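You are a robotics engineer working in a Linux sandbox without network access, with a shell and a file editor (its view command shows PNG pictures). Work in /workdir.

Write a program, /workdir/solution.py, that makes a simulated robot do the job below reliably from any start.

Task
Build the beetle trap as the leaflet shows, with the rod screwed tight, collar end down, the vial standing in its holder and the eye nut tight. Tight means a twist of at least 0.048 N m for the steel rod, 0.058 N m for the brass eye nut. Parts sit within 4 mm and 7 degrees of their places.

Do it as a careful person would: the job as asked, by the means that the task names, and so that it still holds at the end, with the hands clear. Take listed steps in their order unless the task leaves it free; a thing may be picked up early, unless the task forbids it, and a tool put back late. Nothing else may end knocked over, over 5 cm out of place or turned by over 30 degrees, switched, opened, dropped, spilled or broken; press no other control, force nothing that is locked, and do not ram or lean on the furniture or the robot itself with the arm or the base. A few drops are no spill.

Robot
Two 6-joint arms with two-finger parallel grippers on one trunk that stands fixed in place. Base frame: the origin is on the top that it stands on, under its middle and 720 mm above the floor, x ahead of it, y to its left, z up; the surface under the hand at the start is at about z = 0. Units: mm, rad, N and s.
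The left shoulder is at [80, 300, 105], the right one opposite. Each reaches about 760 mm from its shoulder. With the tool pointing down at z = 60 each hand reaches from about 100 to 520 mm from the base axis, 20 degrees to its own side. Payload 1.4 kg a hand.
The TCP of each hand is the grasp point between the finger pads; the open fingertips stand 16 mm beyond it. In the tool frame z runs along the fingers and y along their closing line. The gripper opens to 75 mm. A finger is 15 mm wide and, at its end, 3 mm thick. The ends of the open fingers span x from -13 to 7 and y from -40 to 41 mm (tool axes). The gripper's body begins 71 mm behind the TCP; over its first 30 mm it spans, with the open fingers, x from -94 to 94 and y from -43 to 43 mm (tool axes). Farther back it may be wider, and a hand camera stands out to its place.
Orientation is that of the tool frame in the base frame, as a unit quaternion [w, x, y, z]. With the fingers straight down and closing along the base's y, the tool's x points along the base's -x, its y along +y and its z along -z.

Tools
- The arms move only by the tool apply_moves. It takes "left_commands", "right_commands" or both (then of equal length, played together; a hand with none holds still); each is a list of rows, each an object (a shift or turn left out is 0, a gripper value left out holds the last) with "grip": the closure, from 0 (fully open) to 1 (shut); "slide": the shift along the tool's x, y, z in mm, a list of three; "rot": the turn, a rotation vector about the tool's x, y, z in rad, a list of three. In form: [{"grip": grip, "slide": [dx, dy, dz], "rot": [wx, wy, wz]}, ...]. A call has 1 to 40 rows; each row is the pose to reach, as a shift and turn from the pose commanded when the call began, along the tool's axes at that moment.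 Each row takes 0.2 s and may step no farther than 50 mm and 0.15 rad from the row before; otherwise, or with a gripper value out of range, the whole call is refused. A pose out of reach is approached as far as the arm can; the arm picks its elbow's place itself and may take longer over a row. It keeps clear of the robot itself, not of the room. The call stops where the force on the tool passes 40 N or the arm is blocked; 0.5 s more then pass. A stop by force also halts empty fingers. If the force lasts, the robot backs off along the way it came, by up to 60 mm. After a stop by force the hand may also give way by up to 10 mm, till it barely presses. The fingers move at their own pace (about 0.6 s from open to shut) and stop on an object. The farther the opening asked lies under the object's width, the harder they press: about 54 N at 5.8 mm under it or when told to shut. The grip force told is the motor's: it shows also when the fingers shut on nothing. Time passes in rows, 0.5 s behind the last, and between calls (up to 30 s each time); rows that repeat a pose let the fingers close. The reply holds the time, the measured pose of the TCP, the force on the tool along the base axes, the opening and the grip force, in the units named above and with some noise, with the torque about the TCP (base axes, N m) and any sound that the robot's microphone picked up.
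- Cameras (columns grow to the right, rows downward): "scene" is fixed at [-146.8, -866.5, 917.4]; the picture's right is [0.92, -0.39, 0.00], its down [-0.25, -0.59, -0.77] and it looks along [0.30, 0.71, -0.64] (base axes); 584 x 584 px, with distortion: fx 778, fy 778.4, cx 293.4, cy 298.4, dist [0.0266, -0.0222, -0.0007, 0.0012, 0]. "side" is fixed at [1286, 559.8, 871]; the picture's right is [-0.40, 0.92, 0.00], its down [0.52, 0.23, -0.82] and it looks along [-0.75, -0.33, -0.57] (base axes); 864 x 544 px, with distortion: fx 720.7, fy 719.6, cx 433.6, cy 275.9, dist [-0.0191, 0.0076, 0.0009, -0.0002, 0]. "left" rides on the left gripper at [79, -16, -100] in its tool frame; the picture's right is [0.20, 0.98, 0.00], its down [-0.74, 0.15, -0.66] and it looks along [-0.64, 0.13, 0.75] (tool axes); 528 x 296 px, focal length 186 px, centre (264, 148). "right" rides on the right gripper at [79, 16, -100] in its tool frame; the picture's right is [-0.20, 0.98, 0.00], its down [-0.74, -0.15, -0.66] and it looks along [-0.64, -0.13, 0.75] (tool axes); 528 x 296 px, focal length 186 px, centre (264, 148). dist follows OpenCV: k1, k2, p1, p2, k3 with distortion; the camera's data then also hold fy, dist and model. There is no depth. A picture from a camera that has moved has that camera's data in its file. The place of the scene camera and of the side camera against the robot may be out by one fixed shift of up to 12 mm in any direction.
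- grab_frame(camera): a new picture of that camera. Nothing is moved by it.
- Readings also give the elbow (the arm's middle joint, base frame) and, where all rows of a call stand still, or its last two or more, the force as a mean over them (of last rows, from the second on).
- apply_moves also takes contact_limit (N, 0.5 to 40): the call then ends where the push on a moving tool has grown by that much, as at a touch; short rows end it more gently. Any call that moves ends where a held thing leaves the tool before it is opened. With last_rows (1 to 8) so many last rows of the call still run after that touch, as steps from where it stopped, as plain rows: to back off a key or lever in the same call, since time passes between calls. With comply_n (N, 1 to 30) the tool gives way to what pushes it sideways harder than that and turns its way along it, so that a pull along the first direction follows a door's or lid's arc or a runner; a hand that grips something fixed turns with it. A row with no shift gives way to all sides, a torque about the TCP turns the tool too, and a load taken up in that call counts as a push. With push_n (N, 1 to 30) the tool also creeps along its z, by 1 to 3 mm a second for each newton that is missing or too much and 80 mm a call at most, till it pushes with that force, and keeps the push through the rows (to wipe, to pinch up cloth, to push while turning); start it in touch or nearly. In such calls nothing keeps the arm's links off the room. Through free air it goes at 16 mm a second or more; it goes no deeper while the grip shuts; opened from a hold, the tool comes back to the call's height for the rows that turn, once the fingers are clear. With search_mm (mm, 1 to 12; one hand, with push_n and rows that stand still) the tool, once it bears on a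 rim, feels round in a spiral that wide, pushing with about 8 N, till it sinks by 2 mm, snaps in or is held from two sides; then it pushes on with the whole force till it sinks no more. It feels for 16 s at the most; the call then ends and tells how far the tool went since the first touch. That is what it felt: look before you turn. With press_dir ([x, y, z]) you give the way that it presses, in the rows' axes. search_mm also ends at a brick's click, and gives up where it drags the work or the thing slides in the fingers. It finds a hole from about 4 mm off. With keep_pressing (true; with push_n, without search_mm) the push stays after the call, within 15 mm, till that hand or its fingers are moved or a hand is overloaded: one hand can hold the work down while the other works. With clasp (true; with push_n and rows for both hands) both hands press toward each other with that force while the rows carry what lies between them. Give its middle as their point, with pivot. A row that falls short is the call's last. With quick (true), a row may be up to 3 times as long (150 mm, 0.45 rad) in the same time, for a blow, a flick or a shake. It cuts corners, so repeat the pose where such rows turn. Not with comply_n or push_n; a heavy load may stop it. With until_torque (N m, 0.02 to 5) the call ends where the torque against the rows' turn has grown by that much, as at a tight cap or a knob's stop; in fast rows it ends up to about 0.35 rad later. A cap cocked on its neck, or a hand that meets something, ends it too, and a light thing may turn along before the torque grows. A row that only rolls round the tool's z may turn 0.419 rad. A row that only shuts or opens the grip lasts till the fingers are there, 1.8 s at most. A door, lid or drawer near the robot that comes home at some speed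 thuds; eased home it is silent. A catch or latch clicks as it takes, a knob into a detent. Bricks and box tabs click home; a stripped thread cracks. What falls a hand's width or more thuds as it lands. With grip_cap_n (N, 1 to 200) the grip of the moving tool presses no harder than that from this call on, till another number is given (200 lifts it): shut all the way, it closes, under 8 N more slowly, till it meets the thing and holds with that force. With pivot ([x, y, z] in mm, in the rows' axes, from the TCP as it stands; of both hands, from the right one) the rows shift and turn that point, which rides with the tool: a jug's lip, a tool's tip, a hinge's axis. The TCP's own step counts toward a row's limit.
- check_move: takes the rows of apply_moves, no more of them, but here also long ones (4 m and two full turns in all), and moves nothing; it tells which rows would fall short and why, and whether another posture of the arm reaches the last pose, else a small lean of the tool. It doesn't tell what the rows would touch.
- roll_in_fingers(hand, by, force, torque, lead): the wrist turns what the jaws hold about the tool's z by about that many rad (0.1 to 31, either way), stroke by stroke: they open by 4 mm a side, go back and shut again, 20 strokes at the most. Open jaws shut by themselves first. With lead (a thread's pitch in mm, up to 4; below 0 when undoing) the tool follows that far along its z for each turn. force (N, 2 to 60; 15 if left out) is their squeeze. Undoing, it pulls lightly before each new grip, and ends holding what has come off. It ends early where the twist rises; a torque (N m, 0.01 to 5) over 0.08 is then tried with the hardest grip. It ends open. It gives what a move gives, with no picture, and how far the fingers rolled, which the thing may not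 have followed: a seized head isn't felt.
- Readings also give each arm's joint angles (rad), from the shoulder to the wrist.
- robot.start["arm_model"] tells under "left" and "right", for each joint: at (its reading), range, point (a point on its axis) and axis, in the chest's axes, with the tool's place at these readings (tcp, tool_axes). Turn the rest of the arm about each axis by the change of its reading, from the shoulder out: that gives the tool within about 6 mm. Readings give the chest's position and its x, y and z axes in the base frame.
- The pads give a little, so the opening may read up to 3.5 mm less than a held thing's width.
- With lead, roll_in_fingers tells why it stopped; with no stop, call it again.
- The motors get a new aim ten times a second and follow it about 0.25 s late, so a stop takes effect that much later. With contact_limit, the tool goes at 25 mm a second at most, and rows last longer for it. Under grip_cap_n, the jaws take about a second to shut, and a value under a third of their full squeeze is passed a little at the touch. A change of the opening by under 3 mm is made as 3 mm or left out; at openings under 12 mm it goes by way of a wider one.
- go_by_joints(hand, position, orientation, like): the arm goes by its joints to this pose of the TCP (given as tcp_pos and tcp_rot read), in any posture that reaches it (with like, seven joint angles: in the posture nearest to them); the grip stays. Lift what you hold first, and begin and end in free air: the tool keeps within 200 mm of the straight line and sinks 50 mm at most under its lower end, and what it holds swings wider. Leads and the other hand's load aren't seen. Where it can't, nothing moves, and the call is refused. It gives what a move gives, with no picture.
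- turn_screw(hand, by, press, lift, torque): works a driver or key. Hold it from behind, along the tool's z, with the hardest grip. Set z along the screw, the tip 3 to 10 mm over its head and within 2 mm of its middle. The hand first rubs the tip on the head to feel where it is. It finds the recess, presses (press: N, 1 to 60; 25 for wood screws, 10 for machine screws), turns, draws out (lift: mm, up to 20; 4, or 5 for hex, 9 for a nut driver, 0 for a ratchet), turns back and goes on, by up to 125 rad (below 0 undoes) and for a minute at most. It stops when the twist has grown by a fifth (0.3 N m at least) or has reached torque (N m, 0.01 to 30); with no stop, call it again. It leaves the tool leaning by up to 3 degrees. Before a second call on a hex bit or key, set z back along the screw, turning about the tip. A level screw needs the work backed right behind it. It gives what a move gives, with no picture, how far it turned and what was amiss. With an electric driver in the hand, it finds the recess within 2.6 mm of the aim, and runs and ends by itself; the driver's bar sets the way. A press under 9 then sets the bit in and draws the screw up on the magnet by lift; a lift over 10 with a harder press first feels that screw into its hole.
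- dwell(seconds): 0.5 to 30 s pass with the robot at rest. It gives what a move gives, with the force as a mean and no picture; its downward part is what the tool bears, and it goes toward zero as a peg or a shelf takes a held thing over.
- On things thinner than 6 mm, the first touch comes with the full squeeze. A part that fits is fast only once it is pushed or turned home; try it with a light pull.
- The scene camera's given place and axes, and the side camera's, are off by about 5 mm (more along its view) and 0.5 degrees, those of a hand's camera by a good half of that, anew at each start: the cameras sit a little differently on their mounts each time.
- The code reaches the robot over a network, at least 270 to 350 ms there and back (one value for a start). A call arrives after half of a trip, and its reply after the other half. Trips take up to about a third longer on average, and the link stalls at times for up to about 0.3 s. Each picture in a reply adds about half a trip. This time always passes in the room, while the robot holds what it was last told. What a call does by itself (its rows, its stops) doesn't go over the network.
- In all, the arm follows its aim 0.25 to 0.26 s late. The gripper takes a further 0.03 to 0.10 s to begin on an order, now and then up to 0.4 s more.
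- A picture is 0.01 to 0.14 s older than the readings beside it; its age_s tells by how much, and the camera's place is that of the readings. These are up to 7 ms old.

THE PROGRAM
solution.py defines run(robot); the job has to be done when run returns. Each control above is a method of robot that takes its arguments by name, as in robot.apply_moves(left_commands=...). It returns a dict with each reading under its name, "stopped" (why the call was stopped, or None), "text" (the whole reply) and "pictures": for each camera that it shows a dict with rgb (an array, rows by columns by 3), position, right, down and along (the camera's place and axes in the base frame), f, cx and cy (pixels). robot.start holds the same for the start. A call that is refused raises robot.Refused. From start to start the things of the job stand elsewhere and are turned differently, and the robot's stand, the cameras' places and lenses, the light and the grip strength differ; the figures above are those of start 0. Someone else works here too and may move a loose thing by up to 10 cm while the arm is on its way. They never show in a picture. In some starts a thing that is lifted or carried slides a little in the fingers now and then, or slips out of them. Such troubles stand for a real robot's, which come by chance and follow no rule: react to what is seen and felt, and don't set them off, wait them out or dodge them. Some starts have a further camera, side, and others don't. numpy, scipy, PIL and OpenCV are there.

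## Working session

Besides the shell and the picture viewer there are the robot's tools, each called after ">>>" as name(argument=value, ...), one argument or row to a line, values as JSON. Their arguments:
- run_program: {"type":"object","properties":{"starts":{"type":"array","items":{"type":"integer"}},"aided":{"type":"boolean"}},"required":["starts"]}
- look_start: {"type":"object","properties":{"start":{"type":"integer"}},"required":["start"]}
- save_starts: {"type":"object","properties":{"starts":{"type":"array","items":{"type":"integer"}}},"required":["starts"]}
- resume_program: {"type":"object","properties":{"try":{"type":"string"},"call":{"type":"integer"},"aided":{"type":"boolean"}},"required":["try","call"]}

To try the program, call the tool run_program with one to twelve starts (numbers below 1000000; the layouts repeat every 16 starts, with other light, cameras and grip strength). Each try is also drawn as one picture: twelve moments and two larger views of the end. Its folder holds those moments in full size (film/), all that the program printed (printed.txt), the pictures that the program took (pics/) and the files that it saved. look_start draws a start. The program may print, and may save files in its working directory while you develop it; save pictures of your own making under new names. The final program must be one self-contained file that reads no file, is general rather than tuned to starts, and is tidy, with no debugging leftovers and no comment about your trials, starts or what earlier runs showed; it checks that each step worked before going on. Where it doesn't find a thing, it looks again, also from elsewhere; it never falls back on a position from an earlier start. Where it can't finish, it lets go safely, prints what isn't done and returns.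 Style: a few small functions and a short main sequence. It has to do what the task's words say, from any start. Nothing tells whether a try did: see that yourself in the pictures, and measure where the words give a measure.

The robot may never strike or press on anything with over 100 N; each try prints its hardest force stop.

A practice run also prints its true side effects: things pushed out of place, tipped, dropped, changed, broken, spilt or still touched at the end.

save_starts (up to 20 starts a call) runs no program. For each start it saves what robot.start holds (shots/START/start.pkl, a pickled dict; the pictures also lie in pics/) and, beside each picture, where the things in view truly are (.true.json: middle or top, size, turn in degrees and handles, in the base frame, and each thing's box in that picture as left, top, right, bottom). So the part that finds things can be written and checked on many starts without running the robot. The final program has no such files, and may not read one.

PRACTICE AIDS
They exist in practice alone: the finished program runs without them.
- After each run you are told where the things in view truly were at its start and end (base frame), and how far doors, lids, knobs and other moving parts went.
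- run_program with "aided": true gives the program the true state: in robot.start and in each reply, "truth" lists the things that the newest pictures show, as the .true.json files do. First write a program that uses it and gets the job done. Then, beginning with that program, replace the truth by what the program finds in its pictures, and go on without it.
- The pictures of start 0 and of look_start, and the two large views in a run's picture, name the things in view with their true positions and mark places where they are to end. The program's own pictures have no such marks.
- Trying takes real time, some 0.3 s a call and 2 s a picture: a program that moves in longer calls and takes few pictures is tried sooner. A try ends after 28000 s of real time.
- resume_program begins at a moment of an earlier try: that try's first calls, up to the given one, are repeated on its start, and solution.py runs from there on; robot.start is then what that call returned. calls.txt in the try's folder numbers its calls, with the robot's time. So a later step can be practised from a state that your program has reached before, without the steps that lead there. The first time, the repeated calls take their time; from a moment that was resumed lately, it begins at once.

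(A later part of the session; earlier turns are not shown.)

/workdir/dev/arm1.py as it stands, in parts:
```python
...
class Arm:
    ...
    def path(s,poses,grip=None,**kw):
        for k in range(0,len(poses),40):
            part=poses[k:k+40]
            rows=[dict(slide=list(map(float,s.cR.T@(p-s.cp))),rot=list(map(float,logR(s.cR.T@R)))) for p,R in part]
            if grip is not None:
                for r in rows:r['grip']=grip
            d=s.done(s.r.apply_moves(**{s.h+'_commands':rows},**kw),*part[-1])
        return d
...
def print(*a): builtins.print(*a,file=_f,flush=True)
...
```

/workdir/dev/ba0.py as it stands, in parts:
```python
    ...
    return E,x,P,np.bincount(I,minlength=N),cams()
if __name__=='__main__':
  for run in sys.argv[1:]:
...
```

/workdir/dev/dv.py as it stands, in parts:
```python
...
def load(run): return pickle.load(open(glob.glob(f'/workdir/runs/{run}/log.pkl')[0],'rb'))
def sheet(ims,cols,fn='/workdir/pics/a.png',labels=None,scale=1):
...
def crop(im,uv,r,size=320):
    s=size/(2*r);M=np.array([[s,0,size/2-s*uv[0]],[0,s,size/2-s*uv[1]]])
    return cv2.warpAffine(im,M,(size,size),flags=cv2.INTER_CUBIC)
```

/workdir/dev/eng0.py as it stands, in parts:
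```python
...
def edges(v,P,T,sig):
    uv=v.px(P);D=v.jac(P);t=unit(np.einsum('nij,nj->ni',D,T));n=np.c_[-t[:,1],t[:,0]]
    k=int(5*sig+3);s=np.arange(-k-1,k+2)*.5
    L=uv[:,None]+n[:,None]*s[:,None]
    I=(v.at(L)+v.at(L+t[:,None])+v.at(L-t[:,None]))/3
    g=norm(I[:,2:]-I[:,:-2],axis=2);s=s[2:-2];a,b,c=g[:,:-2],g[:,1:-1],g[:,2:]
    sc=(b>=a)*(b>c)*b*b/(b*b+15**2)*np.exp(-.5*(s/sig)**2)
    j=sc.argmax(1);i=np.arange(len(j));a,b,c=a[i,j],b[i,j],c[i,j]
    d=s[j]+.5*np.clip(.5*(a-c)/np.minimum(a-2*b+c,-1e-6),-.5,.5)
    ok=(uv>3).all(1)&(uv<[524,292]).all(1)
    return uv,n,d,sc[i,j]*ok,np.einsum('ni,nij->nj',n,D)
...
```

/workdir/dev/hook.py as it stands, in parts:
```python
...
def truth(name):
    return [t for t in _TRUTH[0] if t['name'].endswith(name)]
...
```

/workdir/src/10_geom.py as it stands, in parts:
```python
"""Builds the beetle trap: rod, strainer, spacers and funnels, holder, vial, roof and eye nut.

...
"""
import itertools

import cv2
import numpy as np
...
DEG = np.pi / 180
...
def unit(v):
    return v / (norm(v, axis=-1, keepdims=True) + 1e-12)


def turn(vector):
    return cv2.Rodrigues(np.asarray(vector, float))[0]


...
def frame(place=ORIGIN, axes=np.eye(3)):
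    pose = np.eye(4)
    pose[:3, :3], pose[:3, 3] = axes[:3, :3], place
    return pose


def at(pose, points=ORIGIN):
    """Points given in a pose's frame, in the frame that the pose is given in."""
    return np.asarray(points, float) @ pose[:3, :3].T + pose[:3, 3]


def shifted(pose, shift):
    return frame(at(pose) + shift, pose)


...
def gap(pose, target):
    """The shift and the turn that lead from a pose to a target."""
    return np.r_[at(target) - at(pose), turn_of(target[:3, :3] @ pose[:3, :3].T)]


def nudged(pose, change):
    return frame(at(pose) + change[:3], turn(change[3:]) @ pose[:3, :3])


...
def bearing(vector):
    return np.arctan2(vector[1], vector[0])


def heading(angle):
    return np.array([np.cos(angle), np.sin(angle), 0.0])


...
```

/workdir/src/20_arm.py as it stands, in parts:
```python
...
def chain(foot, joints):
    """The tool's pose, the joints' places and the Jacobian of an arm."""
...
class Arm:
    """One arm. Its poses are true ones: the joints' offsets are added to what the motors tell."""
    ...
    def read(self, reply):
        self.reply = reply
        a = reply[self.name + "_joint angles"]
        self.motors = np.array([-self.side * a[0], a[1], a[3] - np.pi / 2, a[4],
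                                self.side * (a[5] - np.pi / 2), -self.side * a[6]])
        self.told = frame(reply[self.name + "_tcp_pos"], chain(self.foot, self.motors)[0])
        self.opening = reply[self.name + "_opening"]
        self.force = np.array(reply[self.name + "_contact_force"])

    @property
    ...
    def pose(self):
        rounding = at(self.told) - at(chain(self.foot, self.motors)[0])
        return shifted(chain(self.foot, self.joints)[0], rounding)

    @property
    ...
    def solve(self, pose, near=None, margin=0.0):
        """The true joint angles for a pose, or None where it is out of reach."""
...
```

View /workdir/pics/a.png

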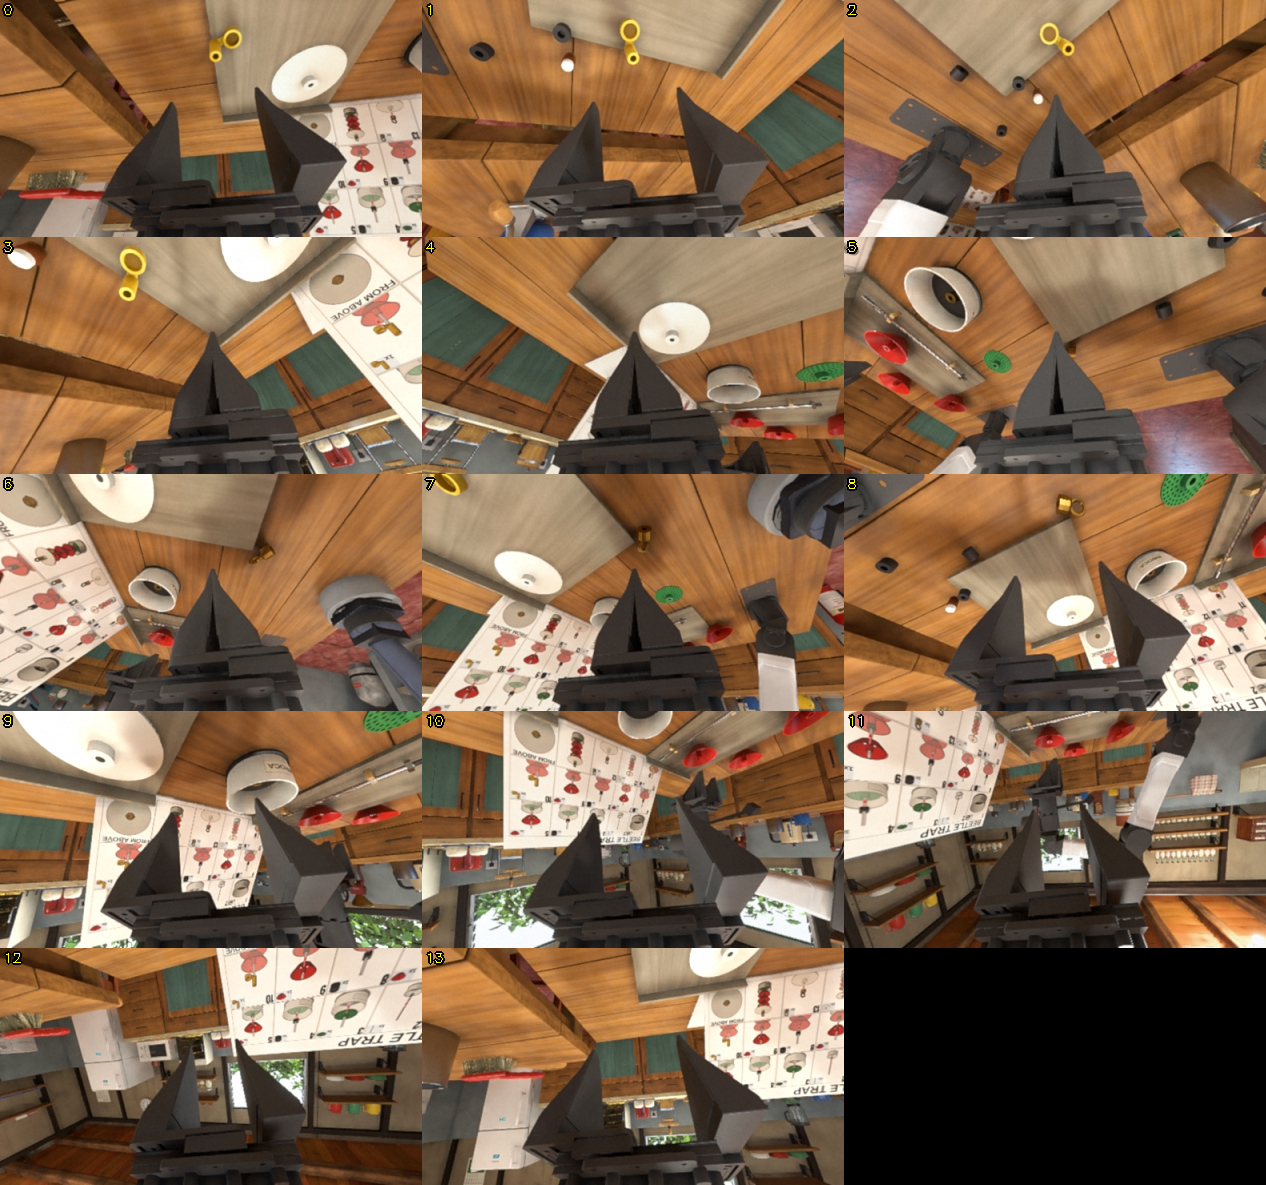

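```bash
cd /workdir && cat > src/30_view.py <<'E'
# ---------------------------------------------------------------- pictures

WIDTH, HEIGHT = 528, 296
FINGER_EDGES = np.array([[[5.5, 2.4, 11], [6.1, 6.75, -15]], [[6.1, 6.75, -15], [6.7, 20, -48]],
                         [[-9.7, 0, 10], [-24.5, 0, -8]], [[-24.5, 0, -8], [-44.1, 0.5, -35]],
                         [[4.5, 1.1, 16.1], [-5, 0, 14.1]]])


class View:
    """A picture of a hand camera, with the pose that it was taken from."""

    def __init__(self, picture, arm):
        self.rgb, self.arm, self.side = picture["rgb"], arm, arm.side
        self.focal = picture["f"]
        self.centre = np.array([picture["cx"], picture["cy"]]) - 0.5
        self.motors, self.opening = arm.motors, arm.opening
        self.tool = arm.pose
        self.pose = self.tool @ arm.mount

    def pixels(self, points):
        local = (points - at(self.pose)) @ self.pose[:3, :3]
        return local[..., :2] / np.maximum(local[..., 2:], 1) * self.focal + self.centre

    def slopes(self, points):
        """How the pixels of points change with their places."""
        local = (points - at(self.pose)) @ self.pose[:3, :3]
        depth = np.maximum(local[:, 2, None, None], 1)
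        axes = self.pose[:3, :3].T
        return (axes[:2] - local[:, :2, None] / depth * axes[2]) * self.focal / depth

    def rays(self, pixels):
        return unit((pixels - self.centre) / self.focal @ self.pose[:3, :2].T + self.pose[:3, 2])

    def on_level(self, pixels, height):
        rays = self.rays(pixels)
        return at(self.pose) + rays * (height - self.pose[2, 3]) / np.minimum(rays[..., 2:], -0.01)

    def sample(self, pixels):
        return cv2.remap(self.tones, pixels.astype("f4"), None, cv2.INTER_CUBIC,
                         borderMode=cv2.BORDER_REPLICATE)

    def shows(self, pixels):
        return pick_pixels(self.clear, pixels)

    @cached_property
    def tones(self):
        return 16 * np.sqrt(self.rgb.astype("f4") + 10)

    @cached_property
    def grain(self):
        """The edges' directions, as complex numbers of twice their angle."""
        smooth = cv2.GaussianBlur(self.tones, (0, 0), 0.6)
        doubled = ((cv2.Sobel(smooth, -1, 1, 0) + 1j * cv2.Sobel(smooth, -1, 0, 1)) ** 2).sum(2)
        return (doubled / (abs(doubled) + 3100) * self.clear).astype("c8")

    @cached_property
    def clear(self):
        """Where the picture is not covered by the camera's own hand."""
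        mask = np.pad(np.ones((HEIGHT - 6, WIDTH - 6), "u1"), 3)
        finger = np.array([[5, 0, 16.5], [5, 2, 16.5], [-6, 0, 15], [-6, 2, 15],
                           [6.2, 0, -15], [6.2, 7, -15], [-30, 0, -15], [-30, 3, -15],
                           [7, 0, -48], [7, 21, -48], [-54, 0, -48], [-54, 3, -48],
                           [8, 0, -72], [8, 28, -72], [-70, 0, -72], [-70, 20, -72]])
        finger = finger + Y * self.opening / 2
        solids = [finger[k:k + 8] * [1, sign, 1] for k in (0, 4, 8) for sign in (1, -1)]
        solids.append(np.array(list(itertools.product((-94, 10), (-50, 50), (-62, -100)))))
        for solid in solids:
            corners = self.pixels(at(self.tool, solid)).round().astype("i4")
            cv2.fillConvexPoly(mask, cv2.convexHull(corners), 0)
        return cv2.erode(mask, np.ones((5, 5), "u1")) > 0

    def edges(self, points, tangents, blur):
        """For points of an outline: the way to the nearest edge, its weight and its slope."""
        pixels, slopes = self.pixels(points), self.slopes(points)
        along = unit(np.einsum("nij,nj->ni", slopes, tangents))[:, None]
        across = along[..., ::-1] * [-1, 1]
        ways = np.arange(-int(5 * blur + 4), int(5 * blur + 5)) / 2
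        probes = pixels[:, None] + across * ways[:, None]
        tones = sum(self.sample(probes + k * along) for k in (-1, 0, 1)) / 3
        rise = norm(tones[:, 2:] - tones[:, :-2], axis=2)
        ways, before, peak, after = ways[2:-2], rise[:, :-2], rise[:, 1:-1], rise[:, 2:]
        merit = ((peak >= before) * (peak > after) * peak ** 2 / (peak ** 2 + 15 ** 2)
                 * np.exp(-0.5 * (ways / blur) ** 2))
        best = np.arange(len(merit)), merit.argmax(1)
        fine = (before - after)[best] / np.minimum((before - 2 * peak + after)[best], -1e-6)
        return ways[best[1]] + np.clip(fine, -1, 1) / 4, merit[best], (across @ slopes)[:, 0]


def pick_pixels(image, pixels):
    index = pixels.round().astype(int)
    return image[index[..., 1].clip(0, HEIGHT - 1), index[..., 0].clip(0, WIDTH - 1)]
E
cat > src/35_calib.py <<'E'
# ---------------------------------------------------------------- calibration


def landmarks(view):
    """SIFT marks of a picture, found in a projection that keeps small shapes: rays and looks."""
    size, scale = np.array([280, 185]), 520
    plane = (np.mgrid[:2 * size[0], :2 * size[1]].T - size) / scale
    pixels = (2 * plane / (1 - (plane ** 2).sum(2, keepdims=True)) * view.focal + view.centre)
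    grey = cv2.createCLAHE(2.0, (6, 4)).apply(cv2.cvtColor(view.rgb, cv2.COLOR_RGB2GRAY))
    grey = cv2.remap(grey, pixels.astype("f4"), None, cv2.INTER_CUBIC,
                     borderMode=cv2.BORDER_REPLICATE)
    mask = cv2.erode(view.shows(pixels).astype("u1"), np.ones((7, 7), "u1"))
    sift = cv2.SIFT_create(contrastThreshold=0.015, enable_precise_upscale=True)
    marks, looks = sift.detectAndCompute(grey, mask)
    small = np.array([mark.size < 10 for mark in marks])
    plane, looks = (np.array([mark.pt for mark in marks])[small] - size) / scale, looks[small]
    return unit(np.c_[2 * plane, 1 - (plane ** 2).sum(1)]), unit(np.sqrt(looks))


def pair_landmarks(views):
    """Marks seen twice: the two pictures, the two rays and the number of the first mark."""
    marks, pairs = [landmarks(view) for view in views], []
    for i, j in itertools.combinations(range(len(views)), 2):
        way = at(views[j].pose) - at(views[i].pose)
        if not 25 < norm(way) < 400 or views[i].pose[:, 2] @ views[j].pose[:, 2] < 0.1:
            continue
        unlike = 1 - marks[i][1] @ marks[j][1].T
        nearest, two = unlike.argmin(1), np.partition(unlike, 1, axis=1)
        a = np.flatnonzero((two[:, 0] < 0.64 * two[:, 1]) & (two[:, 0] == unlike.min(0)[nearest]))
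        b = nearest[a]
        normals = [np.cross(unit(way), marks[k][0][n] @ views[k].pose[:3, :3].T)
                   for k, n in ((i, a), (j, b))]
        fair = (norm(np.cross(*normals), axis=1) < 0.1 * norm(np.hstack(normals), axis=1))
        if fair.sum() >= 8:
            for m, n in zip(a[fair], b[fair]):
                pairs.append((i, j, marks[i][0][m], marks[j][0][n], m * len(views) + i))
                pairs.append((j, i, marks[j][0][n], marks[i][0][m], n * len(views) + j))
    first, second, rays, seen, numbers = map(np.array, zip(*pairs))
    return first, second, rays, seen, np.unique(numbers, return_inverse=True)[1]


def spread(blocks, columns, width):
    """A sparse matrix with each row's block of values at its block of columns."""
    count, size = blocks.shape
    return sparse.csr_matrix((blocks.ravel(), (columns[:, None] * size + np.arange(size)).ravel(),
                              np.arange(count + 1) * size), shape=(count, width * size))


def landmark_equations(views, pairs, nearness, blur, flatness):
    """Normal equations for the cameras' poses. Updates the marks' inverse distances in place."""
    first, second, rays, seen, mark = pairs
    poses = np.array([view.pose for view in views])
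    rays = np.einsum("nij,nj->ni", poses[first, :3, :3], rays)
    seen = np.einsum("nij,nj->ni", poses[second, :3, :3], seen)
    eyes = poses[first, :3, 3]
    way = eyes - poses[second, :3, 3]
    across = unit(np.cross(seen, way))
    for _ in range(3):
        near = nearness[mark, None]
        sight = rays + near * way
        axes = np.stack([across, np.cross(across, seen)]) / norm(sight, axis=1)[:, None] / blur
        trust = 1 / np.sqrt(1 + ((axes * sight).sum(2) ** 2).sum(0))[:, None]
        errors, by_mark, by_pose = [], [], []
        for axis in axes * trust * 0.7:
            errors.append((axis * sight).sum(1))
            by_mark.append((axis * way).sum(1))
            by_pose.append(spread(np.c_[axis * near, np.cross(rays, axis)], first, len(views))
                           - spread(np.c_[axis * near, np.cross(sight, axis)], second, len(views)))
        near = np.maximum(near, 1e-4)
        points = eyes + rays / near
        height = points[:, 2:] - BOARD * (points[:, 2:] > BOARD / 2)
        axis = Z * trust * (near > 1 / 450) * np.exp(-(height / flatness) ** 2 / 4) / flatness / FW
        errors.append((axis[:, 2:] * height)[:, 0])
        by_mark.append(-(axis * rays / near ** 2).sum(1))
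        by_pose.append(spread(np.c_[axis, np.cross(rays / near, axis)], first, len(views)))
        errors, by_pose = np.concatenate(errors), sparse.vstack(by_pose)
        by_mark = spread(np.concatenate(by_mark)[:, None], np.tile(mark, 3), len(nearness))
        slack = sparse.diags(1 / ((by_mark.T @ by_mark).diagonal() + 1e4))
        change = slack @ (by_mark.T @ errors)
        nearness[:] = np.clip(nearness - change, -0.001, 0.015)
    mixed = by_pose.T @ by_mark
    sure = np.bincount(mark, trust[:, 0] > 0.7)[mark] >= 2
    return ((by_pose.T @ by_pose - mixed @ slack @ mixed.T).toarray(),
            mixed @ change - by_pose.T @ errors, points[sure])


def finger_equations(view, blur):
    """Normal equations for a camera's mount, from the fingers' edges in its picture."""
    ends = np.array([(edge + Y * view.opening / 2) * [1, sign, 1] for sign in (1, -1)
                     for edge in FINGER_EDGES[:5 if view.opening > 60 else 2]])
    points = np.linspace(ends[:, 0], ends[:, 1], 10)[1:-1].reshape(-1, 3)
    tangents = np.tile(ends[:, 1] - ends[:, 0], (8, 1))
    way, weight, slope = view.edges(at(view.tool, points), tangents @ view.tool[:3, :3].T, blur)
    slope = slope @ view.tool[:3, :3]
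    rows = -np.c_[slope, np.cross(points - at(view.arm.mount), slope)]
    weighted = rows.T * weight / blur ** 2 * GW
    return weighted @ rows, weighted @ way

FW=3;GW=.3;PLAY=.002;BOARD=8
def calibrate(arms, views):
    """Finds the joints' offsets and the cameras' mounts. Returns points of the room."""
    pairs = pair_landmarks(views)
    nearness = np.full(pairs[-1].max() + 1, 0.002)
    doubt = np.r_[np.tile([0.02] * 3 + [0.04] * 3 + [2.5] * 3 + [0.004] * 3, 2),
                  np.full(6 * len(views), PLAY)]
    state, mounts = np.zeros(len(doubt)), [arm.mount for arm in arms]
    for blur in (8, 6, 4, 3, 2, 2, 1.5, 1, 1, 0.7, 0.7, 0.5, 0.5, 0.5):
        matrix, vector = np.diag(doubt ** -2), -state / doubt ** 2
        slopes = np.zeros((len(views), 6, len(state)))
        for n, view in enumerate(views):
            k = 12 * arms.index(view.arm)
            jacobian = chain(view.arm.foot, view.motors + view.arm.offsets)[2]
            jacobian[:3] += np.cross(jacobian[3:].T, at(view.pose) - at(view.tool)).T
            slopes[n, :, k:k + 6] = slopes[n, :, 24 + 6 * n:30 + 6 * n] = jacobian
            slopes[n, :, k + 6:k + 12] = np.kron(np.eye(2), view.tool[:3, :3])
            square, pull = finger_equations(view, max(blur, 0.8))
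            matrix[k + 6:k + 12, k + 6:k + 12] += square
            vector[k + 6:k + 12] += pull
        slopes = slopes.reshape(-1, len(state))
        square, pull, points = landmark_equations(views, pairs, nearness, blur / views[0].focal,
                                                  4 * blur)
        state += np.linalg.solve(matrix + slopes.T @ square @ slopes, vector + slopes.T @ pull)
        for arm, mount, own in zip(arms, mounts, state[:24].reshape(2, 12)):
            arm.offsets, arm.mount = own[:6].copy(), nudged(mount, own[6:])
        for view, play in zip(views, state[24:].reshape(-1, 6)):
            view.tool = chain(view.arm.foot, view.motors + view.arm.offsets + play)[0]
            view.pose = view.tool @ view.arm.mount
    calibrate.state=state  #D
    return points
E
python3 - <<'E'
import re
s=open('/workdir/src/10_geom.py').read()
s=s.replace("import itertools\n","import itertools\nfrom functools import cached_property\n")
open('/workdir/src/10_geom.py','w').write(s)
s=open('/workdir/src/20_arm.py').read()
old=s[s.index("        self.motors = np.array([-self.side"):s.index("        self.opening = reply")]
new='''        motors = np.array([-self.side * a[0], a[1], a[3] - np.pi / 2, a[4],
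                           self.side * (a[5] - np.pi / 2), -self.side * a[6]])
        pose, _, jacobian = chain(self.foot, motors)
        self.told = frame(reply[self.name + "_tcp_pos"], pose)
        self.motors = motors + np.linalg.pinv(jacobian[:3]) @ (at(self.told) - at(pose))
'''
s=s.replace(old,new)
s=s.replace('''        rounding = at(self.told) - at(chain(self.foot, self.motors)[0])
        return shifted(chain(self.foot, self.joints)[0], rounding)
''','''        return chain(self.foot, self.joints)[0]
''')
open('/workdir/src/20_arm.py','w').write(s)
E
cat >> dev/dv.py <<'E'
class Fake:
    class Refused(Exception): pass
    def __init__(s,start): s.start=start
def survey_of(run,n=None):
    start,L,K=load(run);arms=[Arm(Fake(start),h) for h in('left','right')];V=[]
    for i,(name,k,d) in enumerate(L):
        if name=='grab_frame' and k['camera'] in('left','right'):
            v=View(d['pictures'][k['camera']],arms[k['camera']=='right']);v.truth=d.get('truth');v.call=i;V.append(v)
            if len(V)==n:break
        elif 'left_tcp_pos' in d:
            for a in arms:a.read(d)
    return arms,V
E
cat > /tmp/a.py <<'E'
from dv import *
import dv
for s in (0,5):
    arms,V=survey_of(f'007_start{s}');t=time.time()
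    P=calibrate(arms,V);x=calibrate.state;print(time.time()-t,len(P))
    for k in (0,12):print('off',x[k:k+6]/DEG,'mount',x[k+6:k+9],x[k+9:k+12]/DEG)
    print(x[24:].reshape(-1,6).std(0)/DEG)
    T=P[(abs(P[:,2])<25)&(abs(P[:,1])<600)&(P[:,0]<520)&(P[:,0]>0)];print(np.histogram(T[:,2],np.arange(-9,20,2))[0])
sheet([v.rgb*(.4+.6*v.clear[...,None]) for v in V[:3]+V[14:17]],3)
E
./py /tmp/a.py
```

```text
3.6276562213897705 5441
off [0.15 0.22 0.17 0.95 0.33 4.21] mount [-1.12  1.7  -0.91] [-0.24 -0.02 -0.12]
off [-0.35  0.33  0.11 -0.21  3.08 -2.01] mount [-2.59 -3.9  -2.29] [ 0.2  -0.55  0.06]
[0.11 0.07 0.07 0.06 0.1  0.06]
[ 0  0  9 46 56 45 34 34 39  6  4  0  9  7]
5.602231979370117 9724
off [-0.96  0.6  -0.48 -1.74 -0.93  1.44] mount [-0.31  2.84 -2.98] [-0.05 -0.34 -0.14]
off [-0.4   0.45 -0.02  0.21 -1.14 -2.4 ] mount [-3.07 -3.32 -1.29] [-0.09  0.19 -0.2 ]
[0.12 0.08 0.07 0.05 0.09 0.08]
[ 0 24 24 43 27 20 15 13 15  2  6  0 10 11]
```

View /workdir/pics/a.png

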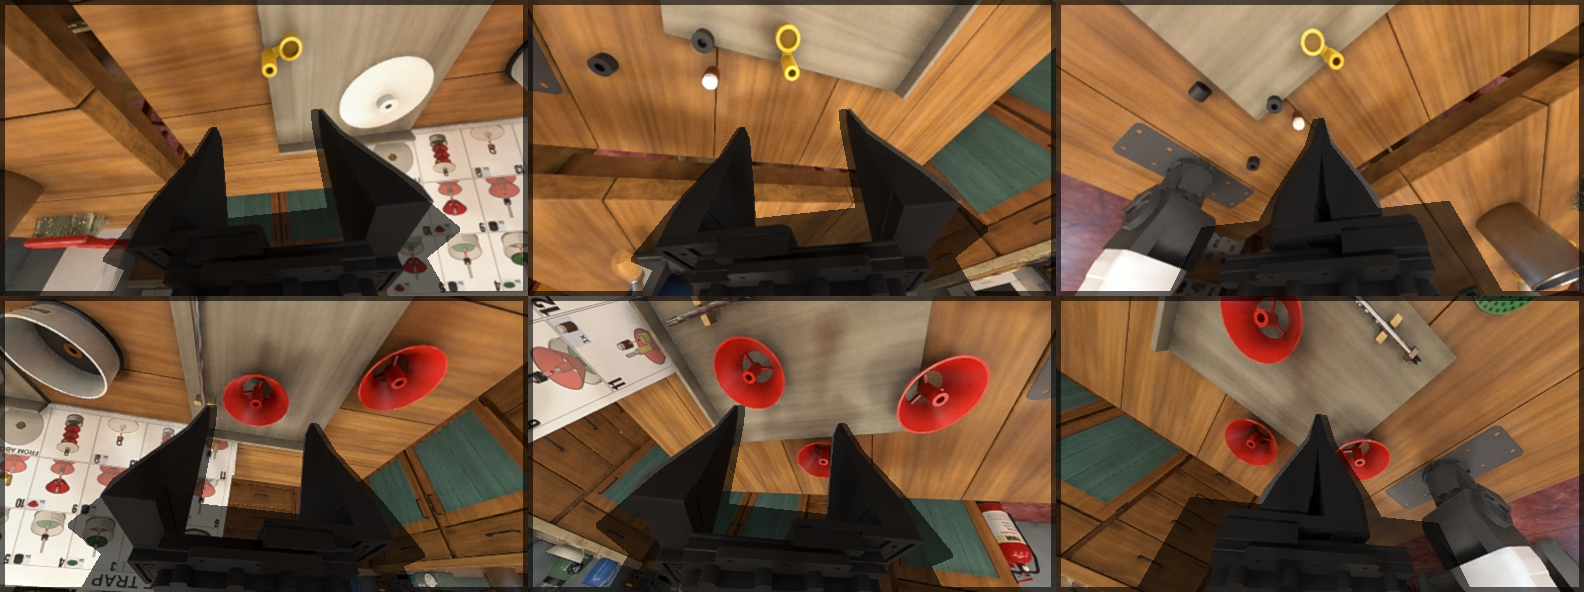

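```bash
cd /workdir && cat > src/40_shape.py <<'E'
# ---------------------------------------------------------------- shapes and their fit


class Shape:
    """A part as solids of revolution: each a profile of (radius, height) and its frame."""

    def __init__(self, name, colour, *solids):
        self.name, self.colour = name, colour
        self.solids = [(np.array(profile, float), pose) for profile, pose in solids]
        self.skin = self.outline(X * 1000, 4, hidden=True)[0]
        self.height = self.skin[:, 2].max()
        self.middle = (self.skin.max(0) + self.skin.min(0)) / 2

    def entry(self, eye, points):
        """At which share of the way from the eye to each point the shape is first met."""
        shares = []
        for profile, pose in self.solids:
            start, way = at(inv(pose), eye), (points - eye) @ pose[:3, :3]
            (r0, z0), (r1, z1) = profile.T[..., None], np.roll(profile, -1, 0).T[..., None]
            with np.errstate(all="ignore"):
                share = (z0 - start[2]) / way[:, 2]
                radius = np.hypot(start[0] + share * way[:, 0], start[1] + share * way[:, 1])
                shares.append(np.where((z0 == z1) & ((radius - r0) * (radius - r1) <= 0), share, 0))
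                taper = (r1 - r0) / (z1 - z0)
                m, n = r0 + taper * (start[2] - z0), taper * way[:, 2]
                a, b = (way[:, :2] ** 2).sum(1) - n * n, way[:, :2] @ start[:2] - m * n
                root = np.sqrt(b * b - a * (start[:2] @ start[:2] - m * m))
                for share in ((-b - root) / a, (-b + root) / a):
                    z = start[2] + share * way[:, 2]
                    shares.append(np.where((z - z0) * (z - z1) <= 0, share, 0))
        shares = np.concatenate(shares)
        return np.where(shares > 0, shares, np.inf).min(0)

    def hides(self, eye, points):
        return (1 - self.entry(eye, points)) * norm(points - eye, axis=1) > 0.05

    def outline(self, eye, step, hidden=False):
        """Points and tangents of the rims and silhouettes that an eye sees."""
        points, tangents = [], []
        for profile, pose in self.solids:
            start = at(inv(pose), eye)
            for (r0, z0), (r1, z1) in zip(profile, np.roll(profile, -1, 0)):
                angles = np.linspace(0, 2 * np.pi, max(8, int(2 * np.pi * r0 / step)), False)
                spokes = np.c_[np.cos(angles), np.sin(angles), 0 * angles]
                if r0 > 0:
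                    points.append(at(pose, r0 * spokes + z0 * Z))
                    tangents.append(spokes[:, [1, 0, 2]] * [-1, 1, 0] @ pose[:3, :3].T)
                if z1 <= z0:
                    continue
                cosine = (r0 + (r1 - r0) / (z1 - z0) * (start[2] - z0)) / (norm(start[:2]) + 1e-6)
                for sign in (-1, 1) if abs(cosine) < 1 else ():
                    spoke = heading(bearing(start) + sign * np.arccos(cosine))
                    low, high = at(pose, [r0 * spoke + z0 * Z, r1 * spoke + z1 * Z])
                    points.append(np.linspace(low, high, int(norm(high - low) / step) + 2)[1:-1])
                    tangents.append(0 * points[-1] + high - low)
        points, tangents = np.concatenate(points), np.concatenate(tangents)
        seen = hidden | ~self.hides(eye, points)
        return points[seen], tangents[seen]


def sketch(shape, pose, view, others=(), spacing=2):
    """The outline that a picture should show, and the share of it that nothing hides."""
    eye = at(inv(pose), at(view.pose))
    points, tangents = shape.outline(eye, spacing * norm(eye - shape.middle) / view.focal)
    points, tangents = at(pose, points), tangents @ pose[:3, :3].T
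    seen = view.shows(view.pixels(points))
    for other, place in others:
        seen &= ~other.hides(at(inv(place), at(view.pose)), at(inv(place), points))
    return points[seen], tangents[seen], seen.mean()


def fit(shape, pose, views, doubt, blurs=(3, 2, 1.5, 1, 1, 0.7, 0.7), others=(), belief=None):
    """Draws a pose onto the pictures' edges. Doubt is its freedom in shift and turn."""
    belief = pose if belief is None else belief
    stiffness = np.diag(np.array(doubt, float) ** -2) if np.ndim(doubt) == 1 else doubt
    centre = frame(shape.middle)
    for blur in blurs:
        matrix, vector = stiffness.copy(), stiffness @ gap(pose @ centre, belief @ centre)
        weights = [np.zeros(3)]
        for view in views:
            points, tangents, _ = sketch(shape, pose, view, others)
            if len(points):
                way, weight, slope = view.edges(points, tangents, blur)
                rows = np.c_[slope, np.cross(points - at(pose @ centre), slope)]
                matrix += rows.T * weight @ rows / blur ** 2
                vector += rows.T * weight @ way / blur ** 2
                weights.append(weight)
        pose = nudged(pose @ centre, np.linalg.solve(matrix, vector)) @ inv(centre)
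    return pose, np.concatenate(weights).mean()


def sweep(shape, pose, views, shifts, others=()):
    """Tries a pose at many shifts. Returns the best and how well its outline meets the edges."""
    total, count = np.zeros(len(shifts)), 10
    for view in views:
        points, tangents, _ = sketch(shape, pose, view, others, 3)
        some = slice(None, None, 1 + len(points) // 150)
        along = unit(np.einsum("nij,nj->ni", view.slopes(points[some]), tangents[some]))
        grain = pick_pixels(view.grain, view.pixels(points[some] + shifts[:, None]))
        total += (grain @ (along[:, 1] + 1j * along[:, 0]) ** 2).real
        count += len(along)
    return shifted(pose, shifts[total.argmax()]), total.max() / count


def lattice(*spans):
    """Shifts on a grid; each span is a direction, a reach to both sides and a step."""
    ways = np.meshgrid(*[np.arange(-(reach // step), reach // step + 1) * step
                         for _, reach, step in spans])
    return sum(way.reshape(-1, 1) * span[0] for way, span in zip(ways, spans))


def tube(outer, inner, low, high):
    return [(outer, low), (outer, high), (inner, high), (inner, low)]


BORE = 4.2
SOCKET = frame([27, 0, 3.5])
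CUP = Shape("cup", "white", ([(51, 0), (51, 5), (50, 5), (50, 50), (47.6, 50), (47.6, 4), (9, 4),
                              (9, 20), (4, 20), (4, 0)], frame()))
ROD = Shape("rod", "steel", ([(0, 0), (3.6, 0), (3.6, 12), (8.5, 12), (8.5, 18.5), (3.6, 18.5),
                              (3.6, 248), (0, 248)], frame()))
STRAINER = Shape("strainer", "green", ([(33.5, 0), (33.5, 3), (8.5, 3), (8.5, 15), (BORE, 15),
                                        (BORE, 0)], frame()))
SPACER = Shape("spacer", "black", (tube(10, BORE, 0, 16), frame()))
FUNNEL = Shape("funnel", "red", ([(23, 0), (45, 32), (43, 32), (21, 0)], frame()),
               (tube(8, BORE, 0, 32), frame()))
HOLDER = Shape("holder", "yellow", (tube(8, BORE, 0, 38), frame()),
               ([(0, 0), (13, 0), (13, 15), (9.4, 15), (9.4, 3.5), (0, 3.5)], frame(27 * X)))
VIAL = Shape("vial", "white", ([(0, 0), (8, 0), (8, 23), (7.4, 23), (7.4, 31), (0, 31)], frame()))
ROOF = Shape("roof", "white", ([(60, 1.5), (11.7, 9), (11.7, 22), (BORE, 22), (BORE, 1.5)],
                               frame()))
NUT = Shape("eye nut", "brass", ([(0, 10), (4, 10), (4, 0), (12, 0), (12, 14.5), (7.6, 18.7),
                                  (0, 18.7)], frame()),
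            (tube(13, 9.5, -2.7, 2.7), frame(30 * Z, turn(X * np.pi / 2))))
E
cat >> dev/dv.py <<'E'
KINDS={k.name:k for k in (CUP,ROD,STRAINER,SPACER,FUNNEL,HOLDER,VIAL,ROOF,NUT)}
def tkind(t): return next((k for n,k in KINDS.items() if t['name'].endswith(n)),None)
def tpose(t):
    R=turn(Z*DEG*t['yaw'])@turn(X*DEG*t['tilt']);return frame(np.array(t['centre'])-R@tkind(t).middle,R)
def draw(v,items,size=300,others=(),r=None,m=None,flip=True):
    uv=np.concatenate([v.pixels(sketch(k,p,v,others)[0]) for k,p in items])
    if not len(uv): return np.zeros((size,size,3),'u1')
    if m is None: m=(uv.max(0)+uv.min(0))/2
    r=r or np.ptp(uv,axis=0).max()/2+6;im=crop(v.rgb,m,r,size)
    im=(255*(im/255.)**.7).astype('u1')
    for q in (uv-m)*size/2/r+size/2: cv2.circle(im,(int(q[0]*8),int(q[1]*8)),7,(0,255,255),-1,cv2.LINE_AA,3)
    return im[::-1,::-1] if flip else im
def calibrated(run,n=28,fresh=False):
    arms,V=survey_of(run,n);fn=f'/tmp/cal_{run}.pkl'
    if fresh or not os.path.exists(fn):
        P=calibrate(arms,V);pickle.dump((P,[(a.offsets,a.mount) for a in arms],[(v.tool,v.pose) for v in V],calibrate.state),open(fn,'wb'))
    P,A,W,calibrate.state=pickle.load(open(fn,'rb'))
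    for a,x in zip(arms,A):a.offsets,a.mount=x
    for a,x in zip(V,W):a.tool,a.pose=x;a.__dict__.pop('clear',None)
    return arms,V,P
E
cat > /tmp/ev.py <<'E'
from dv import *
import dv
from multiprocessing import Pool
cv2.setNumThreads(1)
_pl=dv.pair_landmarks
def one(a):
    s,par=a
    for k,v in par.items(): setattr(dv,k,v)
    fn=f'/tmp/pairs_{s}_{par.get("TAG","")}.pkl'
    def pl(V):
        if not os.path.exists(fn): pickle.dump(_pl(V),open(fn,'wb'))
        return pickle.load(open(fn,'rb'))
    dv.pair_landmarks=pl
    arms,V,P=calibrated(f'007_start{s}',fresh=True);E=[]
    for n,v in enumerate(V):
        for t in v.truth:
            k=tkind(t)
            if k in(CUP,FUNNEL,ROOF,STRAINER) and t['tilt']==0:
                p=tpose(t)
                if norm(at(p)-at(v.pose))<330 and sketch(k,p,v)[2]>.8:
                    q,sc=sweep(k,p,[v],lattice((X,16,2),(Y,16,2)))
                    q,sc=fit(k,q,[v],[10,10,10,.001,.001,.1])
                    if sc>.4:E.append(np.r_[n,list(KINDS).index(k.name),at(q)-at(p)])
    return np.array(E),calibrate.state,[v.motors for v in V]
if __name__=='__main__':
  for par in sys.argv[1:]:
    with Pool(2) as p: R=p.map(one,[(s,eval(f'dict({par})')) for s in range(12)])
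    if len(sys.argv)==2:
      for E,x,_ in R: print(len(E),E[E[:,0]<14,2:].mean(0),E[E[:,0]>=14,2:].mean(0),E[:,2:].std(0),x[:6]/DEG,x[12:18]/DEG)
    A=np.concatenate([r[0] for r in R]);print(par,'mean',A[:,2:].mean(0),'rms',np.sqrt((A[:,2:]**2).mean(0)),'mount',np.mean([r[1][6:9]+r[1][18:21] for r in R],0)/2)
    pickle.dump(R,open('/tmp/ev.pkl','wb'))
E
export OMP_NUM_THREADS=1 OPENBLAS_NUM_THREADS=1; sed -i 's/^PYTHONPATH/OMP_NUM_THREADS=1 OPENBLAS_NUM_THREADS=1 PYTHONPATH/' py; time ./py /tmp/ev.py ""
```

```text
13 [-5.69  3.22  3.98] [-3.26  3.56 -0.25] [3.42 2.53 4.38] [0.15 0.22 0.17 0.95 0.33 4.21] [-0.35  0.33  0.11 -0.21  3.08 -2.01]
12 [-5.21  2.6   2.31] [-3.82  0.77 -1.13] [1.75 2.34 3.7 ] [ 0.49  0.4   0.68  0.51 -1.07  2.34] [ 0.5   0.35  0.56 -0.06 -0.8   3.02]
15 [-12.12 -15.07   5.44] [  8.79 -12.67   2.57] [11.93  4.98  3.81] [-4.44  0.12 -0.83 -2.66  3.78  3.25] [-2.88 -0.13  0.97  3.29 -0.47  3.19]
18 [-3.51 -1.06  1.23] [-1.44 -4.9  -1.7 ] [2.43 3.05 3.41] [ 0.12 -0.11  1.12 -1.2  -1.93 -3.84] [ 0.28  0.28  0.56 -0.18 -1.54 -2.49]
12 [-17.74   6.32   3.02] [-17.21   5.74   2.73] [2.58 3.08 3.37] [0.95 0.02 1.67 3.91 0.09 2.94] [-0.05 -0.07  0.89  1.96  4.42  2.05]
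12 [ 2.5  -8.01  1.45] [ 6.25 -6.34 -0.97] [4.09 3.69 3.41] [-0.96  0.6  -0.48 -1.74 -0.93  1.44] [-0.4   0.45 -0.02  0.21 -1.14 -2.4 ]
17 [-7.72 -3.62  1.3 ] [ 2.78 -4.6  -0.08] [5.74 3.2  3.45] [-0.31 -0.13  0.66 -1.33 -1.91 -1.13] [-1.06 -0.15  0.98  0.46  0.88 -0.95]
11 [-10.92  -7.72   3.97] [ 0.34 -8.65 -1.16] [6.04 4.13 5.09] [-1.54 -0.43  0.55 -0.88  0.32 -1.29] [-1.12 -0.39  1.12  2.17 -0.21  1.23]
11 [1.68 7.91 3.54] [-2.03  3.38 -1.32] [3.19 2.75 3.51] [ 1.07 -0.26  1.09 -0.66 -1.3   0.37] [ 1.28  0.28  0.04 -1.62 -0.71  1.13]
13 [-1.91 11.61  1.27] [-8.49  6.42 -0.37] [4.7  4.11 3.41] [ 1.33  0.38  0.93  2.66 -0.12 -2.32] [ 1.68  0.24  0.48 -1.03 -0.34 -0.08]
12 [3.51 2.67 2.03] [1.25 0.8  1.53] [2.76 4.06 3.  ] [ 0.18  0.15  0.52 -1.16  0.96 -2.65] [ 0.74 -0.01  0.36 -2.37 -0.37  2.37]
16 [2.1  4.92 0.6 ] [-3.34  3.65 -0.3 ] [3.86 3.57 3.  ] [ 1.48 -0.3   1.33 -0.36 -1.78  0.68] [ 0.79 -0.45  0.82 -2.72  0.89  1.99]
 mean [-2.19 -0.58  0.85] rms [7.71 7.35 3.9 ] mount [-0.45 -0.22 -1.5 ]
real	0m49.183s
user	1m29.096s
sys	0m4.960s
```

```bash
cd /workdir && ./py /tmp/ev.py "PLAY=.005" "PLAY=.01" "GW=3" "FW=1" "FW=100" "PLAY=.01,GW=3,FW=1"; cat > /tmp/a.py <<'E'
from dv import *
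p=pickle.load(open('/tmp/pairs_2_.pkl','rb'))
M=np.zeros((28,28),int);np.add.at(M,(p[0],p[1]),1)
for r in M: print(' '.join('%3d'%x if x else '  .' for x in r))
arms,V=survey_of('007_start2');print(V[0].truth[:2], load('007_start2')[1][2][2]['pictures']['right'].keys())
E
./py /tmp/a.py
```

```text
PLAY=.005 mean [-2.26 -0.55  0.14] rms [7.97 7.28 3.92] mount [-0.5  -0.21 -1.37]
PLAY=.01 mean [-2.59 -0.51 -1.69] rms [8.03 7.05 5.05] mount [-0.5  -0.21 -1.37]
GW=3 mean [-1.92 -0.75  0.97] rms [7.73 7.45 3.93] mount [-0.62 -0.25 -1.52]
FW=1 mean [-3.2  -0.49 -3.8 ] rms [8.12 7.24 6.53] mount [-0.45 -0.22 -1.39]
FW=100 mean [-2.24 -0.49  1.31] rms [7.76 7.56 4.45] mount [-0.44 -0.22 -1.51]
  .  45  44  42  28  10  40  19  13  16  41   .  15 138   .   .   .   .   .   .   .   .  11  24   .   .  11   .
 45   .  49  75  15   8   .  10  12   .   .   .  19  50   .   .   .   .   .   .   .   .  12  12  15   .   .   .
 44  49   .  64   .  25   9   .  19   .   .   .   .   .   .   .   .   .   .   .   .   .   .   9   9   .   .   .
 42  75  64   .  51   .  10  22  34  12  41   .  23  57   .   .   .   8   .  22  15   .   9  20  28  12   .   .
 28  15   .  51   .  31  27  21   9  32  33  10  22  32   .   .   .   .   .   .   .   .   .   .   .   .   .   .
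 10   8  25   .  31   .  63  37  20  24   .  33   .   .   .   .   .  11   .  17  15   .  17   .   .   .   .   .
 40   .   9  10  27  63   .  77  32  57  78  58   .  48   .   .   .  20   .  17   .   .  13   .   .   .  16   .
 19  10   .  22  21  37  77   .  28  22  22   .  10  31   .   .   .   .   .   .   .  31  18   9  16   .   .   .
 13  12  19  34   9  20  32  28   .  24  30   .  13  21  15   .   .  11   .  19  23  36  28  16  30  12  16  30
 16   .   .  12  32  24  57  22  24   .  42  25  13  33  14   .   .  24   .   .   .   8   8  14  28   .   .   .
 41   .   .  41  33   .  78  22  30  42   .  76  39  72   .   9   .  43   .   .   .  28  14  32  12   .  27   .
  .   .   .   .  10  33  58   .   .  25  76   .   .   .   .   .   .  29   .   .   .   .   .   .   .   .  12   .
 15  19   .  23  22   .   .  10  13  13  39   .   .  54   .   .   .  12   .   .   9   .  13  20  36  24  62  19
138  50   .  57  32   .  48  31  21  33  72   .  54   .   .   .   .   .   .   .   .   .  10   .   .   .  28   .
  .   .   .   .   .   .   .   .  15  14   .   .   .   .   .  44  53  53  29   .  32  11  18  20  22   .  28 118
  .   .   .   .   .   .   .   .   .   .   9   .   .   .  44   .  38  54  33   .   .  10  12   .   .   .  10  52
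  .   .   .   .   .   .   .   .   .   .   .   .   .   .  53  38   .  56   .  23   .   .  16   .   .   .   .   .
  .   .   .   8   .  11  20   .  11  24  43  29  12   .  53  54  56   .  53   .  13  36  30  72  66   .  52  63
  .   .   .   .   .   .   .   .   .   .   .   .   .   .  29  33   .  53   .  13  30  32  16  32  45  13  35  68
  .   .   .  22   .  17  17   .  19   .   .   .   .   .   .   .  23   .  13   .  32  19  27  15   .  28   .   .
  .   .   .  15   .  15   .   .  23   .   .   .   9   .  32   .   .  13  30  32   .  83  16  63  66  23   .  42
  .   .   .   .   .   .   .  31  36   8  28   .   .   .  11  10   .  36  32  19  83   .  43  35  64   8  36  66
 11  12   .   9   .  17  13  18  28   8  14   .  13  10  18  12  16  30  16  27  16  43   .  17   .   .   .  23
 24  12   9  20   .   .   .   9  16  14  32   .  20   .  20   .   .  72  32  15  63  35  17   .  94  23  28  46
  .  15   9  28   .   .   .  16  30  28  12   .  36   .  22   .   .  66  45   .  66  64   .  94   .  62  81  99
  .   .   .  12   .   .   .   .  12   .   .   .  24   .   .   .   .   .  13  28  23   8   .  23  62   .   .   .
 11   .   .   .   .   .  16   .  16   .  27  12  62  28  28  10   .  52  35   .   .  36   .  28  81   .   .  84
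  .   .   .   .   .   .   .   .  30   .   .   .  19   . 118  52   .  63  68   .  42  66  23  46  99   .  84   .
[{'name': 'white collecting cup', 'centre': [296.0, 97.0, 25.0], 'size': [102.0, 102.0, 50.0], 'yaw': -54.0, 'tilt': 0, 'foot_top_z': [0.0, 50.0]}, {'name': 'green strainer', 'centre': [113.0, -106.0, 8.0], 'size': [70.0, 67.0, 15.0], 'yaw': -84.0, 'tilt': 0, 'foot_top_z': [0.0, 15.0]}] dict_keys(['position', 'right', 'down', 'along', 'f', 'cx', 'cy', 'age_s', 'rgb'])Traceback (most recent call last):
  File "/tmp/ev.py", line 30, in <module>
    A=np.concatenate([r[0] for r in R]);print(par,'mean',A[:,2:].mean(0),'rms',np.sqrt((A[:,2:]**2).mean(0)),'mount',np.mean([r[1][6:9]+r[1][18:21] for r in R],0)/2)
ValueError: all the input arrays must have same number of dimensions, but the array at index 0 has 2 dimension(s) and the array at index 4 has 1 dimension(s)
```

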